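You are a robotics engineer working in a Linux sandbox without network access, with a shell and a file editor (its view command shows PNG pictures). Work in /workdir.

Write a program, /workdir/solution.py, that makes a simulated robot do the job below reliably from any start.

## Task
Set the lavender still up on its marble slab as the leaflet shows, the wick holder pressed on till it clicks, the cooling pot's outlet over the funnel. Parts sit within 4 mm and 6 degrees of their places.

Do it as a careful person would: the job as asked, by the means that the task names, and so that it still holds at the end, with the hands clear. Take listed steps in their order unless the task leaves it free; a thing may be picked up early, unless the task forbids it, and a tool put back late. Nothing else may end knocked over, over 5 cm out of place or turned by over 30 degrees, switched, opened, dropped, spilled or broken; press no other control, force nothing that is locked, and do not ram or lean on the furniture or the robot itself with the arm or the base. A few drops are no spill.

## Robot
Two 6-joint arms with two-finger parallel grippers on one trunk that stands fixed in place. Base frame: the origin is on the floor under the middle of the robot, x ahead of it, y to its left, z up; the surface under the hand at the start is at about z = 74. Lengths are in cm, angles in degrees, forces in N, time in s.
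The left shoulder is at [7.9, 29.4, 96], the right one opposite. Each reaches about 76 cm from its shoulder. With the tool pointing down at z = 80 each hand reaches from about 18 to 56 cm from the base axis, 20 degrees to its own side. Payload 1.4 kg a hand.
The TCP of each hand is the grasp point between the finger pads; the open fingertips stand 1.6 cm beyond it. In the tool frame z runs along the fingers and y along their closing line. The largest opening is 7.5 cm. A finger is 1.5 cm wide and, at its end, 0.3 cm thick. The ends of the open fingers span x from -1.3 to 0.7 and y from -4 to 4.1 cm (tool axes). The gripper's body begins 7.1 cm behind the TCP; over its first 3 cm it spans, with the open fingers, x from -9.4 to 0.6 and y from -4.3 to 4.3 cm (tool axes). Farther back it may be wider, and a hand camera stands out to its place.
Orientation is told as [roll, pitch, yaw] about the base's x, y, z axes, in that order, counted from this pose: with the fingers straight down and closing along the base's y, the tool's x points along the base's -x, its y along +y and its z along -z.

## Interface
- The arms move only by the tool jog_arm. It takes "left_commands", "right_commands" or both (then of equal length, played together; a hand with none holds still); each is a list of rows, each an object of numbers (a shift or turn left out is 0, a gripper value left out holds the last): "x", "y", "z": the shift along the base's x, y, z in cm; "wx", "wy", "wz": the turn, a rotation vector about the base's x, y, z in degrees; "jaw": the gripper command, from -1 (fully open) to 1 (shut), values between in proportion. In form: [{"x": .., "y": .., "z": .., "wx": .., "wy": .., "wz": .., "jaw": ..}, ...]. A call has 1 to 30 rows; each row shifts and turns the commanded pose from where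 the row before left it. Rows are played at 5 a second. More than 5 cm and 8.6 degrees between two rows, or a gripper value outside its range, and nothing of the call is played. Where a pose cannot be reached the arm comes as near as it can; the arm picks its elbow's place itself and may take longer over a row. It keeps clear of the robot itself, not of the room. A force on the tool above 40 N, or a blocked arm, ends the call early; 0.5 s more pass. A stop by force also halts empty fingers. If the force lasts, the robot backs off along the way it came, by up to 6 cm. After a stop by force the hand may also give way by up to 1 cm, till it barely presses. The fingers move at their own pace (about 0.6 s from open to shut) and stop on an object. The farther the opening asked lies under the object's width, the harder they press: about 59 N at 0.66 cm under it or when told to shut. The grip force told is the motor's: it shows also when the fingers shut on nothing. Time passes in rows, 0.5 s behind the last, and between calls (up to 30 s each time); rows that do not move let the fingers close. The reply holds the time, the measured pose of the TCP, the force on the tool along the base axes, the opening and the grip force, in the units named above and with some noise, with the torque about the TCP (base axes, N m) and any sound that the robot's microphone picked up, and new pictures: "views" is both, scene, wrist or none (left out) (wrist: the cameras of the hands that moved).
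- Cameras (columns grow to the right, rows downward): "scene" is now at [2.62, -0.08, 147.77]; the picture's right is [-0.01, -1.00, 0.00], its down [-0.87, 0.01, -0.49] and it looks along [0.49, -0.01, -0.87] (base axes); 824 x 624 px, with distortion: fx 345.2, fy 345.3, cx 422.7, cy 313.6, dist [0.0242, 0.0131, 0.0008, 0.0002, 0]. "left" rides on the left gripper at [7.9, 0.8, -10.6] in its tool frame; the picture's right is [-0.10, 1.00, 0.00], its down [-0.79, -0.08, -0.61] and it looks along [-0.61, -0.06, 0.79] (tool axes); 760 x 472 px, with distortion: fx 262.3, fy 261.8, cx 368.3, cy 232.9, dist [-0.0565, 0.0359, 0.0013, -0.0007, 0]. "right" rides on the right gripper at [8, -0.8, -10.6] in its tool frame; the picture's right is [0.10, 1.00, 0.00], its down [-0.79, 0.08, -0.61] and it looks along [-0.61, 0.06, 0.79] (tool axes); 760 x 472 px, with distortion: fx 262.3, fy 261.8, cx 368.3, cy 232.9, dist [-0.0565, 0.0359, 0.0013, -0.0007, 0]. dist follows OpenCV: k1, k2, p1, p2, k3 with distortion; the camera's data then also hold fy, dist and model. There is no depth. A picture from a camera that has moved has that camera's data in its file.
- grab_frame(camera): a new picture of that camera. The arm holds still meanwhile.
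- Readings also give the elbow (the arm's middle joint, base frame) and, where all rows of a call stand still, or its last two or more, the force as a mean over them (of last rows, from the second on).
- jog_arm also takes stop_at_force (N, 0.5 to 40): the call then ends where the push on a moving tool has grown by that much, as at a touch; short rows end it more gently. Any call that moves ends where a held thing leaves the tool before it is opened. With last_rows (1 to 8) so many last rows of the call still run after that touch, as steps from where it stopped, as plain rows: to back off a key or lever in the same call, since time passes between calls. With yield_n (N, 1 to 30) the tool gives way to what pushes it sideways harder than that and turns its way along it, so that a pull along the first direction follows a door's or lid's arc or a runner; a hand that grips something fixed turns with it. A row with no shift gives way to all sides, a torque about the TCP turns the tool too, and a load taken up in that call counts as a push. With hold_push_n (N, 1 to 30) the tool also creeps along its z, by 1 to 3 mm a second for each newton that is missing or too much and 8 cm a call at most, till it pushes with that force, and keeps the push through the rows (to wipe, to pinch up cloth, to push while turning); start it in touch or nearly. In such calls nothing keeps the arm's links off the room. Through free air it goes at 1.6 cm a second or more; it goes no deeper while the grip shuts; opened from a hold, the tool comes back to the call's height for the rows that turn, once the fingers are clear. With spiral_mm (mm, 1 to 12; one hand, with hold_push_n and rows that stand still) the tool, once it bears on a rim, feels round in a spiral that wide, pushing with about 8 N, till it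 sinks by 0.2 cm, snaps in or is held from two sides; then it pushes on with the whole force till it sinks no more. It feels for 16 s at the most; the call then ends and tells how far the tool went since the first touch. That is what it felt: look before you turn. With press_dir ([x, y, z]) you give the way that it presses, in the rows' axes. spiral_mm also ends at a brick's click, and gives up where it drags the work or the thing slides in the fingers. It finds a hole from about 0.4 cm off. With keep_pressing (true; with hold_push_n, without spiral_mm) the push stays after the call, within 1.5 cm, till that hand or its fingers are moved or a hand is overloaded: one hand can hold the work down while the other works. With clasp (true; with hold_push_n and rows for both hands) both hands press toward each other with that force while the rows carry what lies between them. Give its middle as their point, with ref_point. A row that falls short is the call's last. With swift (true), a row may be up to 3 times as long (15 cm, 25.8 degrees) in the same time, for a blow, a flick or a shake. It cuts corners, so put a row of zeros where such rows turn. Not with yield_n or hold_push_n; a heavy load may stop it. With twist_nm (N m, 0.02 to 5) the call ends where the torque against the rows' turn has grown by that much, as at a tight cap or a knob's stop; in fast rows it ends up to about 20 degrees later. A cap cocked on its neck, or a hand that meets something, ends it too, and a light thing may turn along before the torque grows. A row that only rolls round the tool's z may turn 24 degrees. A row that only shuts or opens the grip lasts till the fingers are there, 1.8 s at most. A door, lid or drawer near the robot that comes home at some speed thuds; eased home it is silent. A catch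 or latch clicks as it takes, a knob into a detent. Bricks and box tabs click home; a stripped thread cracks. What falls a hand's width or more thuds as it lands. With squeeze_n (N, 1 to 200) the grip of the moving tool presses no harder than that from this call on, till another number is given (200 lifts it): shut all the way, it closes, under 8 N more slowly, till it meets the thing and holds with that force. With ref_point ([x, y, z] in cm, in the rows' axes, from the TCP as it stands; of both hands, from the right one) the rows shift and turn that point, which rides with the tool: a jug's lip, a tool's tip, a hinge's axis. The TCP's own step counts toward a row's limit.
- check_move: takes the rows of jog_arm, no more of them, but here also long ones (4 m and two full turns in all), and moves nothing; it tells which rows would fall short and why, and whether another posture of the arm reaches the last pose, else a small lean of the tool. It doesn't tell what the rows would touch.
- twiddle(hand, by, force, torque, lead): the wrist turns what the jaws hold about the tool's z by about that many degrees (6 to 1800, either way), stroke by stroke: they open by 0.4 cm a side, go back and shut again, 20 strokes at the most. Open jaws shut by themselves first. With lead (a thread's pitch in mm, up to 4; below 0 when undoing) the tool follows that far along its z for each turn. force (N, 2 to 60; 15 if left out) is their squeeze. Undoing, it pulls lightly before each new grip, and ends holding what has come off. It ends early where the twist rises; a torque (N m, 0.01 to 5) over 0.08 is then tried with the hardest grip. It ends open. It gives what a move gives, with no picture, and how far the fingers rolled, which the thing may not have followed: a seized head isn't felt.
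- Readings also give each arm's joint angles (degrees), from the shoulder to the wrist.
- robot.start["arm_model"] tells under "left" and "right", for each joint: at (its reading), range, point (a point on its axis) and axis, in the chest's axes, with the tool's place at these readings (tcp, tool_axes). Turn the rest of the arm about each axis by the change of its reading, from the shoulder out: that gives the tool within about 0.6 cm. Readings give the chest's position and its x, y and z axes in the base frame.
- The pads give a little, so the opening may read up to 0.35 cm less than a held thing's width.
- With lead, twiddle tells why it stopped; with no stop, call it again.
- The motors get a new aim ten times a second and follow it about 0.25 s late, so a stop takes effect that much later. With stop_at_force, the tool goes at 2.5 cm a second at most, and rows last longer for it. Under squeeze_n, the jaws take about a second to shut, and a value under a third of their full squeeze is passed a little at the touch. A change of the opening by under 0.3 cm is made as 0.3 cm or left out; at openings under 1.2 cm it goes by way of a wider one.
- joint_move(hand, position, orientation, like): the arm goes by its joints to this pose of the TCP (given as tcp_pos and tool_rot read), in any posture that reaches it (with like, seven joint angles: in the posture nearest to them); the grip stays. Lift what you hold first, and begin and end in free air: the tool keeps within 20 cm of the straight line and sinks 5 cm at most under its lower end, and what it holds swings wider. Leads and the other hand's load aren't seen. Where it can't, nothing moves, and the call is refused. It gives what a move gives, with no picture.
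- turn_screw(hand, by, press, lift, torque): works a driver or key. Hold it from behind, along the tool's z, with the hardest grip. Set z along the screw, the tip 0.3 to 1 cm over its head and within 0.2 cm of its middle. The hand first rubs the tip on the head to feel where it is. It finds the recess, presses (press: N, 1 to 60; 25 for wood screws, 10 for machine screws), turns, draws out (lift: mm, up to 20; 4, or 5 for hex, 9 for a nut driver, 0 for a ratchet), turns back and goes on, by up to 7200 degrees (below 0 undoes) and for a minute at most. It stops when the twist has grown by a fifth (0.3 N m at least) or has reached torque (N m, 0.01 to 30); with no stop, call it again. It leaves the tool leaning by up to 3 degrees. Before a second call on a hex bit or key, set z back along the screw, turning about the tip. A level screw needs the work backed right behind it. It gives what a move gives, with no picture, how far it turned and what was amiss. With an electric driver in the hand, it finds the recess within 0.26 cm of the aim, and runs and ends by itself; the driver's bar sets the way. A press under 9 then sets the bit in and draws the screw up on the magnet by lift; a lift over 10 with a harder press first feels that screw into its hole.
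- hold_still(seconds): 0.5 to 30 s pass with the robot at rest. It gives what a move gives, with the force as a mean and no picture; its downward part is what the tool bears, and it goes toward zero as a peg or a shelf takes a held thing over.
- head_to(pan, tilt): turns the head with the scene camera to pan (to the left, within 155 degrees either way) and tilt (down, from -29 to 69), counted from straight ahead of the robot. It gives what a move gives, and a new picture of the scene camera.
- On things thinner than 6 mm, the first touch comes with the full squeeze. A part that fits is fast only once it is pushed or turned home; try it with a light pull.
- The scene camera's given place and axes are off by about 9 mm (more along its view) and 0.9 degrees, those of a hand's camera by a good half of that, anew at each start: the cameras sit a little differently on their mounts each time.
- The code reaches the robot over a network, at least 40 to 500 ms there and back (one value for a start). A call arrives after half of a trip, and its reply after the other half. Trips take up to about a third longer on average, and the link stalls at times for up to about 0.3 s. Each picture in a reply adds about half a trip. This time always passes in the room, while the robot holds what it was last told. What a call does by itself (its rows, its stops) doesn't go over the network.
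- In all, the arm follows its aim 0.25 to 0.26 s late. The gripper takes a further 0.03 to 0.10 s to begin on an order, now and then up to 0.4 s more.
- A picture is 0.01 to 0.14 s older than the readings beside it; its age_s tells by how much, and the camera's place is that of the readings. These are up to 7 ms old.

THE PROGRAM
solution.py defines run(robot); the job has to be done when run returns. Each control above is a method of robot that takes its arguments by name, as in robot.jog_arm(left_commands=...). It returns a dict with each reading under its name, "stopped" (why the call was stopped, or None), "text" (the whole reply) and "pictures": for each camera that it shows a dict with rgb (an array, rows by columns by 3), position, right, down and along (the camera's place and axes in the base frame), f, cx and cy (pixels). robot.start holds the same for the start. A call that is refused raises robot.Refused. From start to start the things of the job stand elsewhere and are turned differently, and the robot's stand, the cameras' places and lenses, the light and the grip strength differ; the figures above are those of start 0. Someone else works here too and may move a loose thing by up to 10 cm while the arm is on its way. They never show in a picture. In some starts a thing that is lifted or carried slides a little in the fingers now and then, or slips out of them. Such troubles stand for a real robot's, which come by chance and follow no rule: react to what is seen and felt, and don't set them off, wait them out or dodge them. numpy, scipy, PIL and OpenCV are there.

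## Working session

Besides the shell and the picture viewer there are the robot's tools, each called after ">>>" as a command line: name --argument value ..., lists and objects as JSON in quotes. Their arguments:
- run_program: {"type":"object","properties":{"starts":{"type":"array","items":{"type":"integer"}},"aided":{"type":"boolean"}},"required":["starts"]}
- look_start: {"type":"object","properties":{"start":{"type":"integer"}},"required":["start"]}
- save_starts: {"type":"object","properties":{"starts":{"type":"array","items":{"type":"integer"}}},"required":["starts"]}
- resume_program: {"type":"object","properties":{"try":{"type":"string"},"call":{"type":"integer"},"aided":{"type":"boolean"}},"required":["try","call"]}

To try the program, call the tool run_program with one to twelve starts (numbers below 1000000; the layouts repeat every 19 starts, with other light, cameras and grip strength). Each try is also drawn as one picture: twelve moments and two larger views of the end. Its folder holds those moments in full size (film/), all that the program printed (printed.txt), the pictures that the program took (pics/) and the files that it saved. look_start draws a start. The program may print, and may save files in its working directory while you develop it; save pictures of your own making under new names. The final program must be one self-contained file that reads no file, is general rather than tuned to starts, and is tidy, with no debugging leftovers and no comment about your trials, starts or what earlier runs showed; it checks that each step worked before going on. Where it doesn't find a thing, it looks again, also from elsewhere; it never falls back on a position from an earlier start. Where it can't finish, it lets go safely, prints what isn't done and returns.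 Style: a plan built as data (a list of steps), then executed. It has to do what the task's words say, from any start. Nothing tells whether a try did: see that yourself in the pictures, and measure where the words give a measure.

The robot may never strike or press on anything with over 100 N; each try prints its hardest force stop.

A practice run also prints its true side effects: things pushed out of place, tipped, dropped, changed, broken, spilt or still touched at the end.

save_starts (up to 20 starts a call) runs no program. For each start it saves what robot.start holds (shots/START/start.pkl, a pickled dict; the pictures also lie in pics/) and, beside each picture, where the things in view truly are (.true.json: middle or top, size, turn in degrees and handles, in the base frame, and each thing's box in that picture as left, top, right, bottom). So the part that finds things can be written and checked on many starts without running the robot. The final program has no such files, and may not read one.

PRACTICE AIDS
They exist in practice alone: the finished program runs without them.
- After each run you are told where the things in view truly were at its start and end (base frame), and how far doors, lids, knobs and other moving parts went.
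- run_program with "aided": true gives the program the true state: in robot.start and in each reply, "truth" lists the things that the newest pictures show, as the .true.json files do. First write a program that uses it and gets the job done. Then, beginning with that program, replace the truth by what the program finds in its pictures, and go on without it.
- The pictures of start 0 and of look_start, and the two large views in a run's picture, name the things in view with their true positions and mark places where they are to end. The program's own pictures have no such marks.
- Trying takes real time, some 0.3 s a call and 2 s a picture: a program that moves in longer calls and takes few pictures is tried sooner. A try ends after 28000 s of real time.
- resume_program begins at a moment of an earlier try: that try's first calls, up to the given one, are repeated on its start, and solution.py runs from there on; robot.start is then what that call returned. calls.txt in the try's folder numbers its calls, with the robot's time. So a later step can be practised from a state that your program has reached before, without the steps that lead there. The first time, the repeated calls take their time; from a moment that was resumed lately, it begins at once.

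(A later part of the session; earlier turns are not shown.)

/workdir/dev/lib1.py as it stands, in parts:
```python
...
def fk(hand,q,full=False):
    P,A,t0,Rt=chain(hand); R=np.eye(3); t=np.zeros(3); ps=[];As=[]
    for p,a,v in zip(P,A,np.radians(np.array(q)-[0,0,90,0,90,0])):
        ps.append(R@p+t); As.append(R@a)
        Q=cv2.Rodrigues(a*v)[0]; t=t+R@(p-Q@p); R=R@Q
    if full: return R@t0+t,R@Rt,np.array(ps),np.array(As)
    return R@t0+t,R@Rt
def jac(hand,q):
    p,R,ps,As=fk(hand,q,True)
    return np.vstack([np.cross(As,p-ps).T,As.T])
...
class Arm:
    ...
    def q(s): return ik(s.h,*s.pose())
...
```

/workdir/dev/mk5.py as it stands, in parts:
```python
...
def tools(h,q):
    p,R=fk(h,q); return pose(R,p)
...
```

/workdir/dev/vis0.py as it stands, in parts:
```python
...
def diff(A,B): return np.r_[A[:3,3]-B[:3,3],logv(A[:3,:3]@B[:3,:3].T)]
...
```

View /workdir/pics/a.png

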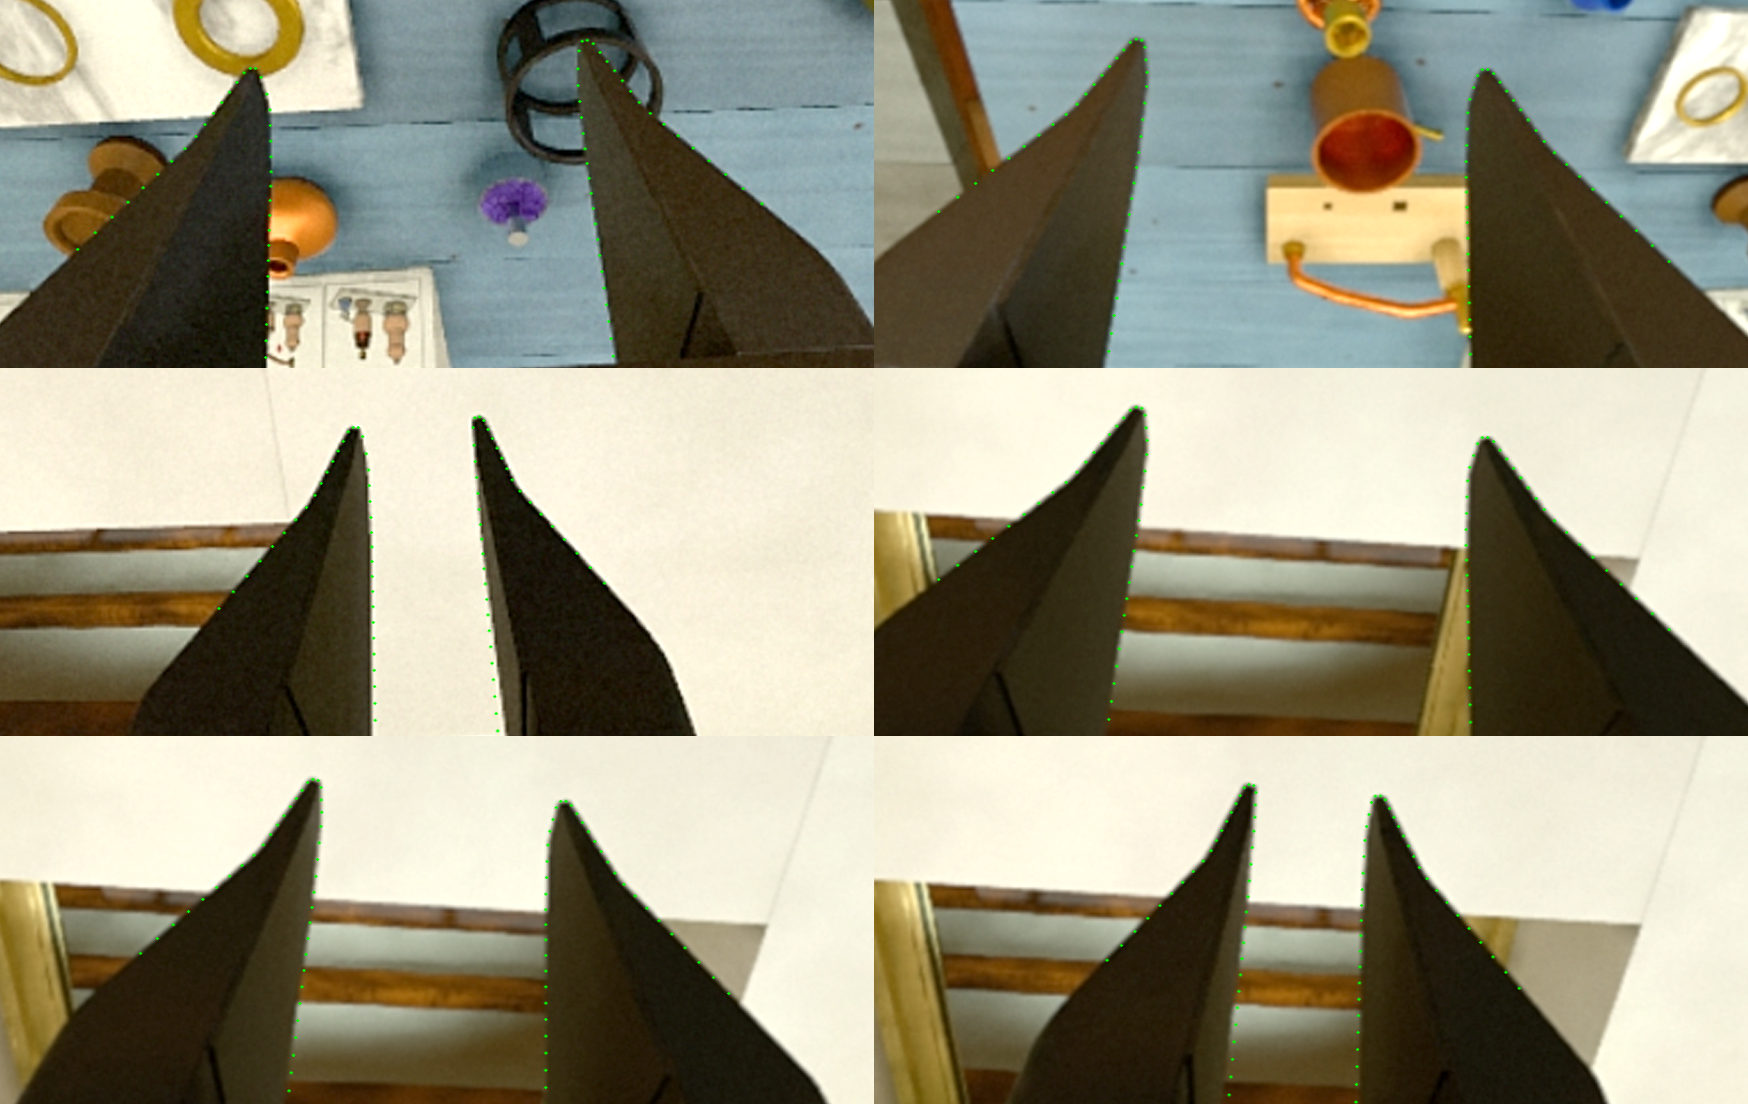

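```bash
mkdir -p /workdir/dev/src; cd /workdir/dev/src; cat > 10_geometry.py <<'E'
"""Sets the lavender still up on its marble slab, step by step as the leaflet shows.

The head camera finds the parts by colour and outline. The hand cameras then fit the edges of
the parts' shapes; a Kalman filter turns these fits into the poses of the parts and into the
errors of the arms and cameras. Every part is gripped, carried along a checked route, lined up
with its seat by sight, set down and looked at again before the next one is begun.

Lengths are in cm. Poses are 4 x 4 matrices, joint angles are in degrees.
"""
from dataclasses import dataclass, field
from itertools import product

import cv2
import numpy as np
from scipy.ndimage import map_coordinates
from scipy.sparse.csgraph import dijkstra
from scipy.spatial.transform import Rotation

TABLE = 74.0
UP = np.array([0.0, 0.0, 1.0])


class Trouble(Exception):
    """An action did not work; the step may be tried again."""


# ------------------------------------------------------------------------------ rigid motions

def norm(v):
    return np.sqrt(np.sum(np.square(v), axis=-1))


def unit(v):
    return v / (norm(v)[..., None] + 1e-12)


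def skew(v):
    return np.array([[0, -v[2], v[1]], [v[2], 0, -v[0]], [-v[1], v[0], 0]], float)


def rotation(vector):
    return cv2.Rodrigues(np.asarray(vector, float))[0]


def rotation_vector(matrix):
    return Rotation.from_matrix(matrix).as_rotvec()


def pose(at=(0, 0, 0), axes=np.eye(3)):
    at = np.asarray(at, float)
    result = np.zeros(np.broadcast_shapes(at.shape[:-1], axes.shape[:-2]) + (4, 4))
    result[..., :3, :3], result[..., :3, 3], result[..., 3, 3] = axes, at, 1
    return result


def about(axis, degrees):
    """Rotation matrices about one axis, for one angle or many."""
    angle, k = np.radians(degrees)[..., None, None], skew(axis)
    return np.eye(3) + np.sin(angle) * k + (1 - np.cos(angle)) * (k @ k)


def standing(at, yaw=0.0):
    return pose(at, about(UP, yaw))


def raised(frames, height):
    result = frames + np.zeros(np.shape(height) + (4, 4))
    result[..., 2, 3] += height
    return result


def apply(frame, points):
    return points @ np.swapaxes(frame[..., :3, :3], -1, -2) + frame[..., None, :3, 3]


def local(frame, points):
    return (points - frame[:3, 3]) @ frame[:3, :3]


def nudged(frame, motion):
    """The frame shifted by motion[:3] and turned by motion[3:] about its own origin."""
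    return pose(frame[:3, 3] + motion[:3], rotation(motion[3:]) @ frame[:3, :3])


def motion_between(start, end):
    return np.r_[end[:3, 3] - start[:3, 3], rotation_vector(end[:3, :3] @ start[:3, :3].T)]


def carried(lever):
    """Maps the small motion of a point of a rigid body to that of a point a lever further."""
    result = np.eye(6)
    result[:3, 3:] = -skew(lever)
    return result


def heading(vector):
    return np.degrees(np.arctan2(vector[..., 1], vector[..., 0]))


def lean(frame):
    return np.degrees(np.arccos(np.clip(frame[..., 2, 2], -1, 1)))


def wrapped(angle, period=360.0):
    return (angle + period / 2) % period - period / 2


# ------------------------------------------------------------------------------------- shapes

class Lathe:
    """A body of revolution. Its profile runs anticlockwise through (r, z) or (r, z, weight).

    The weight tells how well the circle at that corner shows in pictures; unless it is given,
    only sharp corners show.
    """
    CELL, BORDER = 0.1, 8.0

    def __init__(self, paint, profile, frame=np.eye(4)):
        self.paint, self.frame = paint, frame
        self.rz = np.array([corner[:2] for corner in profile], float)
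        self.run = np.diff(self.rz, axis=0)
        self.normal = unit(self.run[:, ::-1] * [1, -1])
        around = np.vstack([self.normal[-1], self.normal, self.normal[0]])
        sharp = np.sum(around[:-1] * around[1:], axis=1) < 0.8
        self.weight = np.array([c[2] if len(c) > 2 else s for c, s in zip(profile, sharp)], float)
        self.floor = self.rz[:, 1].min() - self.BORDER
        self.field = None

    def edges(self, eye, gap):
        """Points, directions and weights of the creases and outlines that face the eye."""
        reach, azimuth = np.hypot(eye[0], eye[1]), np.arctan2(eye[1], eye[0])
        level = np.sum(self.normal * (self.rz[:-1] - [0, eye[2]]), axis=1)
        rows = []
        for i, (r, z) in enumerate(self.rz[:-1]):
            if r > 0:
                count = max(12, int(2 * np.pi * r / gap))
                a = (np.arange(count) + 0.5) * 2 * np.pi / count
                before, after = (self.normal[j, 0] * reach * np.cos(a) > level[j] for j in (i - 1, i))
                outline = before ^ after
                keep = outline | (before & (self.weight[i] > 0))
                cos, sin = np.cos(a[keep] + azimuth), np.sin(a[keep] + azimuth)
                weight = np.where(outline[keep] & (self.weight[i] == 0), 1, self.weight[i])
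                rows.append(np.c_[r * cos, r * sin, z + 0 * cos, -sin, cos, 0 * cos, weight])
            if abs(level[i]) < self.normal[i, 0] * reach:
                count = max(1, round(norm(self.run[i]) / gap))
                rs, zs = (self.rz[i] + (np.arange(count)[:, None] + 0.5) / count * self.run[i]).T
                dr, dz = unit(self.run[i])
                for a in azimuth + np.array([1, -1]) * np.arccos(level[i] / (self.normal[i, 0] * reach)):
                    tail = np.tile([dr * np.cos(a), dr * np.sin(a), dz, 1], (count, 1))
                    rows.append(np.c_[rs * np.cos(a), rs * np.sin(a), zs, tail])
        return np.vstack(rows)

    def hides(self, points, eye):
        ray, length = unit(eye - points), norm(eye - points)[:, None]
        rise = np.where(abs(self.run[:, 1]) < 1e-4, 1e-4, self.run[:, 1])
        slope = self.run[:, 0] / rise
        r0, r1 = self.rz[:-1, 0] + slope * (points[:, 2:] - self.rz[:-1, 1]), slope * ray[:, 2:]
        a = np.sum(ray[:, :2] ** 2, axis=1)[:, None] - r1 * r1 + 1e-12
        b = np.sum(points[:, :2] * ray[:, :2], axis=1)[:, None] - r0 * r1
        square = b * b - a * (np.sum(points[:, :2] ** 2, axis=1)[:, None] - r0 * r0)
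        hit = np.zeros(len(points), bool)
        for sign in (1, -1):
            t = (sign * np.sqrt(np.maximum(square, 0)) - b) / a
            share = (points[:, 2:] + t * ray[:, 2:] - self.rz[:-1, 1]) / rise
            hit |= ((square > 1e-7) & (t > 0.06) & (t < length) & (share >= 0) & (share <= 1)).any(1)
        return hit

    def distance(self, points):
        if self.field is None:
            corners = (self.rz - [0, self.floor]) / self.CELL
            inside = np.zeros(np.ceil(corners.max(0) + self.BORDER / self.CELL).astype(int)[::-1], np.uint8)
            cv2.fillPoly(inside, [np.round(corners * 16).astype(np.int32)], 1, shift=4)
            self.field = self.CELL * (cv2.distanceTransform(1 - inside, cv2.DIST_L2, 0)
                                      - cv2.distanceTransform(inside, cv2.DIST_L2, 0))
        cells = np.array([points[:, 2] - self.floor, norm(points[:, :2])]) / self.CELL
        return map_coordinates(self.field, cells, order=1, mode="nearest")

    def skin(self, gap):
        """Points spread over the surface."""
        rows = []
        for corner, run in zip(self.rz, self.run):
            count = int(norm(run) / gap) + 1
            for r, z in corner + (np.arange(count)[:, None] + 0.5) / count * run:
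                a = np.linspace(0, 2 * np.pi, int(2 * np.pi * r / gap) + 3, endpoint=False) + 7 * z
                rows.append(np.c_[r * np.cos(a), r * np.sin(a), z + 0 * a])
        return np.vstack(rows)


def rod(paint, start, end, radius):
    run = np.subtract(end, start, dtype=float)
    axis = np.cross(UP, run)
    frame = pose(start, rotation(unit(axis + [1e-9, 0, 0]) * np.arctan2(norm(axis), run[2])))
    faint, length = 1e-3, norm(run)
    return Lathe(paint, [(0, 0), (radius, 0, faint), (radius, length, faint), (0, length)], frame)


class Block:
    """A box between two corners; its lower edges count less, as shadows blur them."""

    def __init__(self, paint, low, high, frame=np.eye(4)):
        self.paint, self.frame = paint, frame
        self.low, self.high = np.array(low, float), np.array(high, float)

    def edges(self, eye, gap):
        rows = []
        for axis, first, second in product(range(3), (self.low, self.high), (self.low, self.high)):
            start, direction = self.low.copy(), np.eye(3)[axis]
            start[axis - 1], start[axis - 2] = first[axis - 1], second[axis - 2]
            length = (self.high - self.low)[axis]
            count = int(length / gap / 2) + 1
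            points = start + (np.arange(count)[:, None] + 0.5) / count * length * direction
            weight = 0.4 if start[2] == self.low[2] else 1
            rows.append(np.c_[points, np.tile(np.r_[direction, weight], (count, 1))])
        return np.vstack(rows)

    def hides(self, points, eye):
        ray = eye - points + 1e-9
        a, b = (self.low + 0.02 - points) / ray, (self.high - 0.02 - points) / ray
        enter, leave = np.minimum(a, b).max(1), np.maximum(a, b).min(1)
        return (enter < leave) & (leave > 0) & (enter < 1)

    def distance(self, points):
        beyond = np.maximum(self.low - points, points - self.high)
        return norm(np.maximum(beyond, 0)) + np.minimum(beyond.max(1), 0)

    def skin(self, gap):
        ticks = [np.linspace(a, b, int((b - a) / gap) + 2) for a, b in zip(self.low, self.high)]
        points = np.array(list(product(*ticks)))
        return points[self.distance(points) > -1e-6]


class Part:
    """A rigid thing made of shapes, with the ways in which it may be gripped.

    Its origin lies under its upright axis. Turning it about that axis by `period` degrees
    changes nothing; 0 stands for a round part.
    """

    def __init__(self, shapes, grips=(), period=0, squeeze=25):
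        self.shapes, self.grips, self.period, self.squeeze = shapes, grips, period, squeeze
        self.skin = np.vstack([apply(shape.frame, shape.skin(1.5)) for shape in shapes])
        self.height = self.skin[:, 2].max()
        self.middle = (self.skin.min(0) + self.skin.max(0)) / 2
        self.radius = norm(self.skin - self.middle).max()

    def edges(self, eye, gap):
        rows = []
        for shape in self.shapes:
            found = shape.edges(local(shape.frame, eye), gap)
            rows.append(np.c_[apply(shape.frame, found[:, :3]), found[:, 3:6] @ shape.frame[:3, :3].T, found[:, 6]])
        rows = np.vstack(rows)
        rows = rows[rows[:, 6] > 0.01]
        return rows[~self.hides(rows[:, :3], eye)]

    def hides(self, points, eye):
        return np.any([s.hides(local(s.frame, points), local(s.frame, eye)) for s in self.shapes], axis=0)

    def distance(self, points):
        return np.min([s.distance(local(s.frame, points)) for s in self.shapes], axis=0)


E
cat > 20_arm.py <<'E'
# ---------------------------------------------------------------------------------- arm model

SIDES = {"left": 1, "right": -1}
JOINT_LOW = np.array([-143, -83, 25, -84, 8, -113])
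JOINT_HIGH = np.array([168, 113, 165, 84, 172, 113])
STRAIGHT_AHEAD = np.array([0, 0, 90, 0, 90, 0])
POINTING_DOWN = np.diag([-1.0, 1.0, -1.0])
WIDEST = 7.5
MOUNTS = {"left": pose((7.95, 0.78, -10.59), rotation((-0.4964, -0.5471, 1.6018))),
          "right": pose((7.97, -0.76, -10.58), rotation((-0.5333, -0.4837, 1.4157)))}
# One finger's outline as its camera sees it: x, y outward from the pad, z in the tool frame.
FINGER = np.array([(-4.8, 0.02, -4.2), (-1.6, 0, 0.47), (-0.52, 0, 1.58), (0.48, 0, 1.56),
                   (0.57, 0.21, 1.49), (0.6, 0.68, -1.24), (0.58, 1.89, -4.07)])


def aim(azimuth, pitch):
    """Tool axes with a level closing line, leaning by pitch from straight down toward azimuth."""
    return about(UP, azimuth) @ about((0, -1, 0), pitch) @ POINTING_DOWN


def finger_spheres():
    rows = []
    for z in (1.45, 0.95, 0.3, -0.5, -1.4, -2.4, -3.5, -4.7, -6.0):
        radius = np.interp(z, (-6.0, -4.1, -1.3, 1.5), (1.5, 1.05, 0.42, 0.15))
        front, back = 0.7 - radius, np.interp(z, (-6.5, 0.4, 1.6), (-8.3, -1.5, -0.4)) + radius
        count = int((front - back) / max(0.6, 1.5 * radius)) + 2
        rows += [(x, radius, z, radius) for x in np.linspace(front, back, count)]
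    return np.array(rows)


class Linkage:
    """The nominal kinematics of one arm, and spheres that fill its links."""

    def __init__(self, hand):
        self.side = side = SIDES[hand]
        self.base = np.array([6, 30 * side, 96.0])
        self.pivots = self.base + [(0, 0, 0), (2, 0, 0), (2, 0, 26.4), (26.5, 0, 32.4), (33.9, 0, 32.4), (33.9, 0, 32.4)]
        self.axes = np.array([(0, 0, -side), (0, 1, 0), (0, 1, 0), (0, 1, 0), (0, 0, side), (-side, 0, 0)], float)
        self.tip = pose(self.base + (50.53, 0, 28), np.array([[0, 0, 1], [0, 1, 0], [-1, 0, 0.0]]))
        self.limbs = [(1, [(2, 0, z, 5) for z in (8, 14, 20)] + [(2, 0, 26.4, 6.5)]),
                      (2, [(x, 0, 32.4, 4.2) for x in (4, 9, 14, 18, 22, 26.5)]),
                      (3, [(33.9, 0, 39.4, 4.7), (30, 0, 36, 3)]),
                      (4, [(33.9, 0, 32.4, 4.0)])]
        lens = MOUNTS[hand] @ (0, 0, -1.1, 1)
        stalk = [np.r_[p, 0.6] for p in np.linspace(lens[:3], (-2, 0, -13.5), 8)[1:]]
        body = [(x, y, -8.4, 1.9) for x in (-1, -4.4, -7.8) for y in (-2.9, 0, 2.9)]
        self.hand = np.array(body + [(-4.4, 0, -11, 3.4), (-4.4, 0, -13.8, 3.4), np.r_[lens[:3], 1.8]] + stalk)
        self.finger = finger_spheres()

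    def frames(self, joints):
        """How each link has moved from the straight-ahead posture."""
        result, frame = [], np.eye(4)
        for pivot, axis, angle in zip(self.pivots, self.axes, np.moveaxis(joints - STRAIGHT_AHEAD, -1, 0)):
            turn = about(axis, angle)
            frame = frame @ pose(pivot - turn @ pivot, turn)
            result.append(frame)
        return result

    def tool(self, joints):
        return self.frames(joints)[-1] @ self.tip

    def jacobian(self, joints, point):
        """The motion of a point that rides with the tool, for each degree of each joint."""
        frames = np.array(self.frames(joints))
        axes = np.einsum("jab,jb->ja", frames[:, :3, :3], self.axes)
        pivots = apply(frames, self.pivots[:, None])[:, 0]
        return np.radians(np.c_[np.cross(axes, point - pivots), axes].T)

    def weight_moments(self, joints):
        """The torque of the arm's own weight on each joint, in N m."""
        frames = self.frames(joints)
        links = ((1, (2, 0, 13), 14), (2, (14, 0, 30), 10), (3, (32, 0, 35), 4.5), (4, (34, 0, 32), 4), (5, (42, 0, 31.5), 7))
        return sum(-weight / 100 * np.degrees(self.jacobian(joints, apply(frames[k], self.base + at)[0])[2])
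                   * (np.arange(6) <= k) for k, at, weight in links)

    def solve(self, tools):
        """The joint angles for tool poses; NaN where they are out of reach."""
        x, z = tools[..., :3, 0], tools[..., :3, 2]
        wrist = tools[..., :3, 3] - 16.63 * z - 4.4 * x - self.base
        azimuth = heading(wrist)
        axes = about(UP, -azimuth) @ tools[..., :3, :3]
        swing = np.degrees(np.arcsin(np.clip(axes[..., 1, 2], -1, 1)))
        dip = np.arctan2(-axes[..., 2, 2], axes[..., 0, 2])
        rest = about(UP, -swing) @ about((0, 1, 0), -np.degrees(dip)) @ axes
        roll = np.degrees(np.arctan2(rest[..., 1, 0], -rest[..., 2, 0]))
        out, up = norm(wrist[..., :2]) - 2 - 7.4 * np.cos(dip), wrist[..., 2] + 7.4 * np.sin(dip)
        upper, lower = 26.4, np.hypot(24.5, 6)
        cosine = (out ** 2 + up ** 2 - upper ** 2 - lower ** 2) / (2 * upper * lower)
        bend = np.arccos(np.where(abs(cosine) <= 1, cosine, np.nan))
        shoulder = np.degrees(np.arctan2(out, up) - np.arctan2(lower * np.sin(bend), upper + lower * np.cos(bend)))
        elbow = np.degrees(bend + np.arctan2(6, 24.5))
        return np.stack([-self.side * azimuth, shoulder, elbow, np.degrees(dip) - shoulder - elbow + 90,
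                         90 + self.side * swing, -self.side * roll], axis=-1)

    def spheres(self, joints, opening, load=np.zeros((0, 3))):
        """Centres and radii: first the fingers, then a load given in the tool frame, hand, arm."""
        frames = self.frames(joints)
        finger = self.finger + [0, opening / 2, 0, 0]
        riding = np.vstack([finger, finger * [1, -1, 1, 1], np.c_[load, np.zeros(len(load))], self.hand])
        groups = [(frames[-1] @ self.tip, riding)]
        groups += [(frames[link], np.array(rows) + np.r_[self.base, 0]) for link, rows in self.limbs]
        return (np.concatenate([apply(frame, rows[:, :3]) for frame, rows in groups], axis=-2),
                np.concatenate([rows[:, 3] for _, rows in groups]))


def joint_room(joints):
    """Degrees left to the nearest joint limit; negative where a pose is out of reach."""
    return np.nan_to_num(np.minimum(joints - JOINT_LOW, JOINT_HIGH - joints).min(-1), nan=-1)


LINKAGES = {hand: Linkage(hand) for hand in SIDES}


E
cd ..; cat > t.py <<'E'
exec(open('src/10_geometry.py').read()+open('src/20_arm.py').read())
import lib1,time
rng=np.random.default_rng(0)
for h in SIDES:
    L=LINKAGES[h]; q=rng.uniform([-40,-10,40,-60,30,-100],[40,60,130,70,150,100],(200,6)); t=time.time(); T=L.tool(q); q2=L.solve(T); print(time.time()-t,np.abs(q2-q).max(1).round(3)[:10], np.mean(np.abs(q2-q).max(1)<1e-6))
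    p,R=lib1.fk(h,q[0]); print(p-T[0,:3,3],abs(R-T[0,:3,:3]).max(), abs(np.radians(lib1.jac(h,q[0]))-L.jacobian(q[0],p)).max(), L.weight_moments(q[0]))
    t=time.time(); c,r=L.spheres(q,7.5); print(c.shape,time.time()-t); print(L.spheres(q[0],3)[0].shape, abs(aim(30,20)-lib1.tool(30,20)).max())
    t=time.time(); L.weight_moments(q[0]); print(time.time()-t)
E
python t.py
```

```text
0.0007202625274658203 [0. 0. 0. 0. 0. 0. 0. 0. 0. 0.] 1.0
[-0.  0. -0.] 1.1102230246251565e-16 4.85722573273506e-16 [ 0.    4.27  2.95 -0.24  0.3   0.  ]
(200, 114, 3) 0.0012378692626953125
(114, 3) 2.220446049250313e-16
0.0008823871612548828
0.0005154609680175781 [0. 0. 0. 0. 0. 0. 0. 0. 0. 0.] 1.0
[0. 0. 0.] 0.0 2.220446049250313e-16 [ 0.    9.    6.62  1.62 -0.   -0.03]
(200, 114, 3) 0.0013422966003417969
(114, 3) 2.220446049250313e-16
0.0007898807525634766
```

```bash
cd /workdir/dev/src; sed -i 's/CELL, BORDER = 0.1, 8.0/CELL, BORDER = 0.1, 11.0/' 10_geometry.py; cat > 30_kit.py <<'E'
# ------------------------------------------------------------------------------------ the kit

def ring(paint, inner, outer, low, high, frame=np.eye(4)):
    return Lathe(paint, [(inner, low), (outer, low), (outer, high), (inner, high), (inner, low)], frame)

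def can(paint, r, h): return Lathe(paint, [(0, 0), (r, 0), (r, h), (0, h)])

KIT = {
    "slab": Part([Block("white", (-15.5, -6.8, 0), (15.5, 6.8, 1.4)), ring("brass", 2.35, 3.67, 1.4, 2, pose((-9.3, 0, 0))),
                  ring("brass", 2.93, 3.24, 1.4, 2, pose((4.2, 0, 0))), ring("brass", 2.23, 2.53, 1.4, 2, pose((11.45, 0, 0)))], period=360),
    "burner": Part([can("brass", 2.2, 3.2)]), "wick holder": Part([can("white", 1.05, 1.9)]),
    "trivet": Part([can("black", 4.25, 5.8)]), "boiler": Part([can("copper", 5, 7.4)]), "column": Part([can("copper", 2.9, 5.7)]),
    "sieve": Part([can("purple", 2.4, 6)]), "dome": Part([can("copper", 3.45, 6.6)]), "flask": Part([can("blue", 2.1, 5)]),
    "funnel": Part([can("white", 1.8, 2.9)]), "pedestal": Part([can("copper", 2.8, 7)]),
    "pot": Part([can("copper", 3.55, 7.5), rod("brass", (3, 0, 1.5), (7.4, 0, 1), 0.5)]), "coil": Part([can("copper", 3, 10.5)]),
    "thermometer": Part([can("white", 1.5, 2.3)]),
    "pipe": Part([Block("copper", (-7.8, -1.05, 0), (7.8, 1.05, 9.5))]),
    "holder": Part([Block("wood", (-9, -4.5, 0), (9, 4.5, 2))]),
    "leaflet": Part([Block("white", (-21, 0, 0), (21, 10, 30), pose((0, -9.65, 0), about((1, 0, 0), -25.0)))]),
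}


E
cat > 70_plan.py <<'E'
# ----------------------------------------------------------------------------------- planning

FAR = 4.0
TRAVEL_GAP = 2.8
PACE = np.array([0.2, 0.2, 0.16, 0.13, 0.13, 0.13])
TRUNK = Part([Block("black", (-12, -42, 70), (13, 42, 91)), Block("black", (-6, -7, 91), (7, 7, 155))])


class Room:
    """What one arm has to keep clear of, with the opening and the load that it has."""

    def __init__(self, linkage, things, other_arm, opening, load=np.zeros((0, 3))):
        self.linkage, self.things, self.other_arm = linkage, things, other_arm
        self.opening, self.load = opening, load

    def gaps(self, joints):
        """The spheres' centres in these postures, and how far each is from touching anything."""
        centres, radii = self.linkage.spheres(joints, self.opening, self.load)
        points, size = centres.reshape(-1, 3), np.tile(radii, len(joints))
        gap = np.minimum(points[:, 2] - TABLE - size, FAR)
        for part, frame in self.things:
            near = norm(points - apply(frame, part.middle)) < part.radius + size + FAR
            if near.any():
                gap[near] = np.minimum(gap[near], part.distance(local(frame, points[near])) - size[near])
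        for centre, radius in zip(*self.other_arm):
            gap = np.minimum(gap, norm(points - centre) - radius - size)
        gap = gap.reshape(centres.shape[:2])
        hand = len(radii) - self.linkage.limb_count
        gap[:, :hand] = np.minimum(gap[:, :hand], TRUNK.distance(centres[:, :hand].reshape(-1, 3)).reshape(-1, hand) - radii[:hand])
        for k in range(hand, hand + 8):
            gap[:, :hand] = np.minimum(gap[:, :hand], norm(centres[:, :hand] - centres[:, k, None]) - radii[:hand] - radii[k] + 1)
        return centres, gap

    def route(self, start, goal, random):
        """Waypoints from one posture to another: a lazily checked road map."""
        ends = np.array([start, goal])
        end_centres, end_gaps = self.gaps(ends)

        def clear(postures):
            centres, gap = self.gaps(postures)
            away = norm(centres[:, None] - end_centres)
            return (gap >= np.minimum((end_gaps - 0.25 + 0.3 * away).min(1), TRAVEL_GAP)).all(1)

        def passable(a, b):
            return clear(np.linspace(a, b, int(abs(b - a) @ PACE * 2) + 3)[1:-1]).all()

        if passable(start, goal):
            return ends
        lifts = self.linkage.solve(raised(self.linkage.tool(ends)[:, None], np.array([3, 6, 10, 15, 21, 28]))).reshape(-1, 6)
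        for count, spread in ((50, 0.6), (160, 1.0), (300, 1.6)):
            share = random.uniform(-0.1, 1.1, (count, 1))
            strays = start + share * (goal - start) + spread * random.normal((0, -12, -5, 8, 0, 0), (14, 18, 20, 22, 14, 20), (count, 6))
            nodes = np.vstack([lifts, strays])
            nodes = nodes[joint_room(nodes) > 0]
            nodes = np.vstack([ends, nodes[clear(nodes)]])
            cost, checked = norm((nodes[:, None] - nodes) * PACE) + 1.0, set()
            cost[0, 1] = cost[1, 0] = np.inf
            for _ in range(120):
                length, before = dijkstra(cost, indices=0, return_predecessors=True)
                if np.isinf(length[1]):
                    break
                path = [1]
                while path[0] != 0:
                    path.insert(0, before[path[0]])
                for a, b in zip(path, path[1:]):
                    if (a, b) not in checked and not passable(nodes[a], nodes[b]):
                        cost[a, b] = cost[b, a] = np.inf
                        break
                    checked.add((a, b))
                else:
                    return nodes[path]
        raise Trouble("no free way for the arm")


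E
python - <<'E'
import re
s=open('20_arm.py').read()
s=s.replace("        self.finger = finger_spheres()\n","        self.finger = finger_spheres()\n        self.limb_count = sum(len(rows) for _, rows in self.limbs)\n")
open('20_arm.py','w').write(s)
E
cat > 60_control.py <<'E'
# -------------------------------------------------------------------------------- arm control

FRICTION_LAG = np.array([0.55, 1.5, 1.27, 1.16, 1.2, 1.0])
SAG = np.array([0, -0.15, -0.3, 0, 0, 0])
ROW_KEYS = ("x", "y", "z", "wx", "wy", "wz")


class Arm:
    """Drives one arm through joint readings, leading each joint by the lag of its friction."""

    def __init__(self, robot, hand):
        self.robot, self.hand, self.linkage = robot, hand, LINKAGES[hand]
        self.joints, self.sense = None, np.zeros(6)
        self.read(robot.start)
        self.command = self.joints.copy()
        self.push = np.zeros(6)

    def read(self, reply):
        axes = Rotation.from_euler("xyz", reply[self.hand + "_tool_rot"], degrees=True).as_matrix()
        joints = self.linkage.solve(pose(reply[self.hand + "_tcp_pos"], axes @ POINTING_DOWN))
        self.joints, self.opening, self.reply = joints, reply[self.hand + "_gripper_width"], reply

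    def rows(self, commands, step=4.9, turn=8.4):
        rows, tools = [], self.linkage.tool(np.vstack([self.command, commands]))
        for start, end in zip(tools, tools[1:]):
            motion = motion_between(start, end) * np.repeat([1, np.degrees(1)], 3)
            count = int(max(norm(motion[:3]) / step, norm(motion[3:]) / turn)) + 1
            rows += [dict(zip(ROW_KEYS, map(float, motion / count))) for _ in range(count)]
        return rows

    def play(self, commands, opening=None, look=False, **options):
        rows = self.rows(commands)
        if opening is not None:
            rows[0]["jaw"] = float(np.clip(1 - 2 * opening / WIDEST, -1, 1))
        while rows:
            if look and len(rows) <= 30:
                options["views"] = "wrist"
            reply = self.robot.jog_arm(**{self.hand + "_commands": rows[:30]}, **options)
            self.read(reply)
            rows = rows[30:]
        self.command = commands[-1].copy()
        return reply

    def paced(self, waypoints, speed):
        """One posture for each row along the waypoints, easing in and out."""
        fine = np.vstack([waypoints[:1]] + [np.linspace(a, b, 9)[1:] for a, b in zip(waypoints, waypoints[1:])])
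        tools = self.linkage.tool(fine)
        turn = Rotation.from_matrix(tools[1:, :3, :3] @ tools[:-1, :3, :3].swapaxes(1, 2)).magnitude()
        steps = np.max([norm(np.diff(tools[:, :3, 3], axis=0)) / 4.4, np.degrees(turn) / 7.6,
                        abs(np.diff(fine, axis=0)).max(1) / 10], axis=0) / speed
        along = np.r_[0, np.cumsum(steps + 1e-9)]
        strides = np.r_[0.5, np.ones(max(int(np.ceil(along[-1] - 1.55)), 0)), 0.65, 0.3, 0.1]
        marks = np.cumsum(strides) / strides.sum() * along[-1]
        return np.array([np.interp(marks, along, column) for column in fine.T]).T

    def follow(self, postures, **options):
        commands, last = [], self.joints
        for posture in postures:
            self.push = np.clip(self.push + (posture - last) / 0.1, -1, 1)
            commands.append(posture + SAG + self.push * FRICTION_LAG)
            last = posture
        return self.play(np.array(commands), **options)


E
cd ..; cat > build.sh <<'E'
#!/bin/bash
cd /workdir/dev; cat src/*.py > still.py
E
chmod +x build.sh; ./build.sh; cat > lay.py <<'E'
import pickle,json,glob,numpy as np
NAMES={'marble slab':'slab','spirit burner':'burner','iron trivet':'trivet','copper boiler':'boiler','copper column':'column','lavender sieve':'sieve','onion dome':'dome','scent flask':'flask','little funnel':'funnel','walnut pedestal':'pedestal','cooling pot':'pot','cooling coil':'coil','swan neck pipe':'pipe','still thermometer':'thermometer','wick holder':'wick holder','pipe holder':'holder','leaflet':'leaflet'}
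def gather():
    L={}
    for s in range(19):
        T={}
        for f in glob.glob(f'/workdir/shots/{s}/pics/*.true.json'):
            j=json.load(open(f))
            for t in (j if isinstance(j,list) else j['things']): T[NAMES[t['name']]]=t
        for f in glob.glob(f'/workdir/runs/008_start{s+19}/log.pkl'):
            for t in pickle.load(open(f,'rb'))[0].values(): T[NAMES[t['name']]]=t
        L[s]=T
    return L
if __name__=='__main__':
    L=gather()
    for s,T in L.items(): print(s,[n for n in NAMES.values() if n not in T], T.get('leaflet',{}).get('centre'),T.get('leaflet',{}).get('yaw'),T.get('leaflet',{}).get('size'))
    print(L[0]['pot'])
E
python lay.py
```

```text
0 ['leaflet'] None None None
1 ['leaflet'] None None None
2 ['leaflet'] None None None
3 ['leaflet'] None None None
4 [] [70.1, -2.4, 87.3] -99.0 [42.0, 19.3, 26.5]
5 ['leaflet'] None None None
6 ['leaflet'] None None None
7 ['leaflet'] None None None
8 ['leaflet'] None None None
9 ['leaflet'] None None None
10 ['leaflet'] None None None
11 ['leaflet'] None None None
12 ['leaflet'] None None None
13 ['holder', 'leaflet'] None None None
14 ['leaflet'] None None None
15 ['leaflet'] None None None
16 ['leaflet'] None None None
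17 ['leaflet'] None None None
18 ['holder', 'leaflet'] None None None
{'name': 'cooling pot', 'centre': [44.4, -38.0, 77.7], 'size': [11.0, 7.1, 7.5], 'yaw': 66.0, 'tilt': 0, 'foot_top_z': [74.0, 81.5]}
```

```bash
cd /workdir/dev; export OMP_NUM_THREADS=1 OPENBLAS_NUM_THREADS=1; cat > sideplan.py <<'E'
from still import *
from lay import gather
import pickle,time
L=gather(); LEAF={0:(76.7,-3.2,-87),3:(81.5,1.5,-87)}
CAL={(0,'left'):[-0.41,-0.21,0.53,0.92,0.74,2.02],(0,'right'):[-1.09,1.17,-1.01,1.98,0.07,0.15],(3,'left'):[-1.26,1.9,-2.89,4.4,-0.98,-3.49],(3,'right'):[0.38,-1.7,2.18,-1.71,0.46,0.81]}
PARK={h:LINKAGES[h].solve(pose([25,48*s,100],aim(40.*s,0.))) for h,s in SIDES.items()}
def things(s):
    out={}
    for n,t in L[s].items():
        c=np.array(t['centre']); c[2]=t['foot_top_z'][0]; y=float(t['yaw'])
        if n=='pot': c[:2]-=1.93*np.array([np.cos(np.radians(y)),np.sin(np.radians(y))])
        out[n]=standing(c,y)
    out['leaflet']=standing((*LEAF[s][:2],74),float(LEAF[s][2]))
    return out
rng=np.random.default_rng(0); plans={}
for s in (0,3):
    W=things(s); plans[s]=[]
    for h in SIDES:
        Lk=LINKAGES[h]; o='left' if h=='right' else 'right'; c,r=LINKAGES[o].spheres(PARK[o],7.5)
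        room=Room(Lk,[(KIT[n],f) for n,f in W.items()],(c[::4],r[::4]+1),0.0); views=[]
        for n,f in W.items():
            if n in('slab','leaflet','holder') or (f[1,3]>0)!=(h=='left'): continue
            P=KIT[n]; ctr=apply(f,P.middle)[0]; N=6000
            R=aim(rng.uniform(-100,100,N),rng.uniform(-10,85,N))@about(UP,rng.uniform(-100,100,N)*(rng.random(N)<.6))
            d=unit(np.c_[rng.uniform(-.8,.8,N),rng.uniform(-.6,.2,N),np.ones(N)]); dist=rng.uniform(1,1.6,N)*(5+1.6*P.radius)
            Rc=R@MOUNTS[h][:3,:3]; ray=np.einsum('nab,nb->na',Rc,d); cam=ctr-ray*dist[:,None]
            T=pose(cam-R@MOUNTS[h][:3,3],R); q=Lk.solve(T); ok=joint_room(q)>4
            ang=np.arcsin(P.radius*.85/dist); ok&=(np.arctan2(d[:,1],d[:,2])-ang>-.72)&(abs(np.arctan2(d[:,0],d[:,2]))+ang<.93)
            ok&=(np.arctan2(d[:,1],d[:,2])+ang<-.1)|(abs(np.arctan2(d[:,0],d[:,2]))-ang>.3)&(np.arctan2(d[:,1],d[:,2])+ang<.3)
            idx=np.flatnonzero(ok); idx=idx[room.gaps(q[idx])[1].min(1)>2.0]
            vis=[]
            for i in idx:
                pts=apply(f,P.skin[::5]); hid=np.zeros(len(pts),bool)
                for m,g in W.items():
                    if m!=n and m!='holder' and norm(g[:3,3]-ctr)<25: hid|=KIT[m].hides(local(g,pts),local(g,cam[i]))
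                vis.append(hid.mean()<.03)
            idx=idx[np.array(vis,bool)]; el=np.degrees(np.arcsin(-ray[:,2])); got=[]
            for want in ((0,25,70) if s==0 else (0,45)):
                if not len(idx): break
                cost=abs(el[idx]-want)/10+dist[idx]/(5+1.6*P.radius)*3+(1-d[idx,2])*4; i=idx[cost.argmin()]; views.append((n,q[i])); got.append((round(el[i]),round(dist[i])))
            print(s,h,n,len(idx),got)
        cur=PARK[h]; t=time.time()
        while views:
            k=int(np.argmin([norm((q-cur)*PACE) for n,q in views])); n,q=views.pop(k)
            try: w=room.route(cur,q,rng)
            except Trouble: print('no route',n); continue
            plans[s].append((h,n,w-CAL[s,h])); cur=q
        plans[s].append((h,None,room.route(cur,PARK[h],rng)-CAL[s,h])); print('routes',time.time()-t,[len(p[2]) for p in plans[s] if p[0]==h])
pickle.dump(plans,open('sideplan.pkl','wb'))
E
time python sideplan.py
```

```text
0 left burner 421 [(17, 9), (28, 9), (68, 11)]
0 left trivet 505 [(10, 16), (26, 15), (69, 16)]
0 left boiler 462 [(4, 17), (27, 17), (71, 19)]
0 left column 467 [(9, 11), (23, 11), (70, 12)]
0 left sieve 378 [(7, 11), (27, 12), (68, 12)]
0 left dome 288 [(8, 13), (28, 13), (68, 14)]
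0 left wick holder 53 [(27, 7), (27, 7), (59, 8)]
routes 5.47636604309082 [2, 3, 4, 3, 3, 3, 3, 4, 4, 3, 4, 2, 3, 4, 4, 3, 3, 3, 4, 3, 3, 3]
0 right flask 572 [(11, 12), (24, 10), (68, 11)]
0 right funnel 169 [(15, 9), (23, 8), (63, 11)]
0 right pedestal 366 [(10, 12), (25, 12), (71, 12)]
0 right pot 396 [(4, 20), (25, 18), (72, 19)]
0 right coil 492 [(0, 18), (24, 17), (69, 18)]
0 right pipe 127 [(1, 28), (27, 29), (70, 28)]
0 right thermometer 60 [(24, 8), (24, 8), (60, 12)]
routes 4.2264134883880615 [3, 3, 2, 2, 3, 4, 4, 2, 4, 3, 3, 4, 4, 3, 3, 3, 2, 3, 3, 4, 4, 2]
3 left burner 39 [(25, 10), (44, 11)]
3 left trivet 488 [(7, 16), (45, 16)]
3 left boiler 389 [(7, 20), (45, 19)]
3 left column 610 [(11, 11), (45, 12)]
3 left sieve 832 [(6, 11), (47, 11)]
3 left dome 284 [(7, 14), (46, 14)]
3 left wick holder 86 [(27, 7), (45, 9)]
no route burnerTraceback (most recent call last):
  File "/workdir/dev/sideplan.py", line 48, in <module>
    plans[s].append((h,None,room.route(cur,PARK[h],rng)-CAL[s,h])); print('routes',time.time()-t,[len(p[2]) for p in plans[s] if p[0]==h])
                            ~~~~~~~~~~^^^^^^^^^^^^^^^^^
  File "/workdir/dev/still.py", line 533, in route
    raise Trouble("no free way for the arm")
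still.Trouble: no free way for the arm

real	0m35.209s
user	0m34.527s
sys	0m0.680s
```

```bash
cd /workdir/dev; export OMP_NUM_THREADS=1 OPENBLAS_NUM_THREADS=1; python - <<'E'
s=open('src/70_plan.py').read()
s=s.replace("TRAVEL_GAP = 2.8\n","TRAVEL_GAP = 2.6\n")
s=s.replace('''            return (gap >= np.minimum((end_gaps - 0.25 + 0.3 * away).min(1), TRAVEL_GAP)).all(1)''','''            return (gap >= np.minimum((end_gaps - 0.25 + 0.1 * margin * away).min(1), margin)).all(1)''')
s=s.replace('''        if passable(start, goal):
            return ends
''','''        margin = TRAVEL_GAP
        if passable(start, goal):
            return ends, 1.0
''')
s=s.replace("for count, spread in ((50, 0.6), (160, 1.0), (300, 1.6)):","for count, spread, margin in ((50, 0.6, TRAVEL_GAP), (160, 1.0, 1.9), (300, 1.5, 1.2)):")
s=s.replace("return nodes[path]\n","return nodes[path], margin / TRAVEL_GAP\n")
open('src/70_plan.py','w').write(s)
s=open('sideplan.py').read()
s=s.replace("w=room.route(cur,q,rng)","w=room.route(cur,q,rng)[0]").replace("room.route(cur,PARK[h],rng)-","room.route(cur,PARK[h],rng)[0]-")
open('sideplan.py','w').write(s)
E
./build.sh; time python sideplan.py | grep -v '^0 .*(' ; cat > ../solution.py <<'E'
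import sys,os,time,pickle; sys.path.insert(0,'/workdir/dev')
from still import *
def run(robot):
    st=int(os.getcwd().split('start')[-1]); t0=time.time()
    A={h:Arm(robot,h) for h in SIDES}; T={t['name']:t for t in robot.start['truth']}; out=[]
    PARK={h:LINKAGES[h].solve(pose([25,48*s,100],aim(40.*s,0.))) for h,s in SIDES.items()}
    def rec(tag,a,goal,*extra): out.append((tag,a.hand,goal.copy(),a.command.copy(),a.joints.copy(),a.reply['time'],time.time()-t0,*extra))
    for h,a in A.items(): a.follow(a.paced(np.array([a.joints,PARK[h]]),1),opening=0); rec('park',a,PARK[h])
    if st in (0,3):
        for h,n,w in pickle.load(open('/workdir/dev/sideplan.pkl','rb'))[st]:
            a=A[h]; w[0]=a.joints; ps=a.paced(w,1); r=a.follow(np.vstack([ps,ps[-1:]]),look=bool(n))
            rec(n,a,w[-1],r['pictures'].get(h),r['stopped'],w)
            for t in r.get('truth',[]): T.setdefault(t['name'],t)
    else:
        rng=np.random.default_rng(st); a=A['left' if st%2 else 'right']; s=a.linkage.side
        for k in range(14):
            while True:
                G=pose([rng.uniform(32,58),s*rng.uniform(-5,35),rng.uniform(92,100)],aim(-s*rng.uniform(-10,50),rng.uniform(0,55))); q=a.linkage.solve(raised(G,np.array([4.,0])))
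                if joint_room(q).min()>3 and G[2,3]+(G[:3,:3]@MOUNTS[a.hand][:3,3])[2]>90: break
            ps=a.paced(np.array([a.joints,q[0]]),1); a.follow(np.vstack([ps,ps[-1:]])); rec('far',a,q[0],a.push.copy())
            if k%4==0: a.read(robot.hold_still(seconds=1)); rec('wait',a,q[0],a.push.copy())
            for z in (1.2,.5,.0,-.4,-.8):
                g=a.linkage.solve(raised(G,z)); ps=np.linspace(a.joints,g,int(abs(g-a.joints).max()/.8)+3)[1:]
                a.follow(np.vstack([ps,ps[-1:]]) if k%2 else ps); rec('down',a,g,a.push.copy(),k%2)
            for i in range(3):
                g=a.joints+rng.choice([-1,1],6)*rng.uniform(.15,.6,6); ps=np.linspace(a.joints,g,3)[1:]
                a.follow(np.vstack([ps,ps[-1:]]) if k%2 else ps); rec('fine',a,g,a.push.copy(),k%2)
            a.read(robot.hold_still(seconds=1)); rec('wait',a,g,a.push.copy())
            if k%5==0:
                g=a.joints+.5; Tg=a.linkage.tool(g)
                a.read(robot.joint_move(hand=a.hand,position=Tg[:3,3].tolist(),orientation=Rotation.from_matrix(Tg[:3,:3]@POINTING_DOWN).as_euler('xyz',degrees=True).tolist(),like=np.insert(g,2,0).tolist())); a.command=g.copy(); rec('jm',a,g,a.push.copy())
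    pickle.dump((T,out),open('log.pkl','wb'))
E
```

```text
routes 4.128586769104004 [2, 3, 4, 3, 3, 3, 3, 4, 4, 3, 3, 2, 3, 4, 4, 3, 3, 3, 4, 3, 3, 3]
routes 2.1363298892974854 [3, 3, 2, 2, 3, 3, 4, 2, 4, 3, 3, 3, 4, 3, 3, 3, 2, 3, 3, 3, 3, 2]
3 left burner 39 [(25, 10), (44, 11)]
3 left trivet 488 [(7, 16), (45, 16)]
3 left boiler 389 [(7, 20), (45, 19)]
3 left column 610 [(11, 11), (45, 12)]
3 left sieve 832 [(6, 11), (47, 11)]
3 left dome 284 [(7, 14), (46, 14)]
3 left wick holder 86 [(27, 7), (45, 9)]
routes 2.7884862422943115 [2, 3, 4, 3, 3, 4, 4, 4, 4, 4, 3, 4, 4, 3, 3]
3 right flask 462 [(11, 10), (47, 11)]
3 right funnel 409 [(17, 9), (45, 8)]
3 right pedestal 576 [(7, 12), (48, 12)]
3 right pot 347 [(5, 18), (47, 18)]
3 right coil 547 [(1, 20), (46, 17)]
3 right pipe 112 [(0, 29), (43, 30)]
3 right thermometer 69 [(20, 9), (43, 9)]
routes 1.0141193866729736 [2, 3, 3, 3, 3, 3, 3, 2, 3, 4, 3, 3, 4, 3, 3]
real	0m25.062s
user	0m24.455s
sys	0m0.575s
```

```bash
cd /workdir; sed -i 's/,1),opening=0); rec/,1),opening=0.6); rec/' solution.py; grep -n opening solution.py
```

```text
8:    for h,a in A.items(): a.follow(a.paced(np.array([a.joints,PARK[h]]),1),opening=0.6); rec('park',a,PARK[h])
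```

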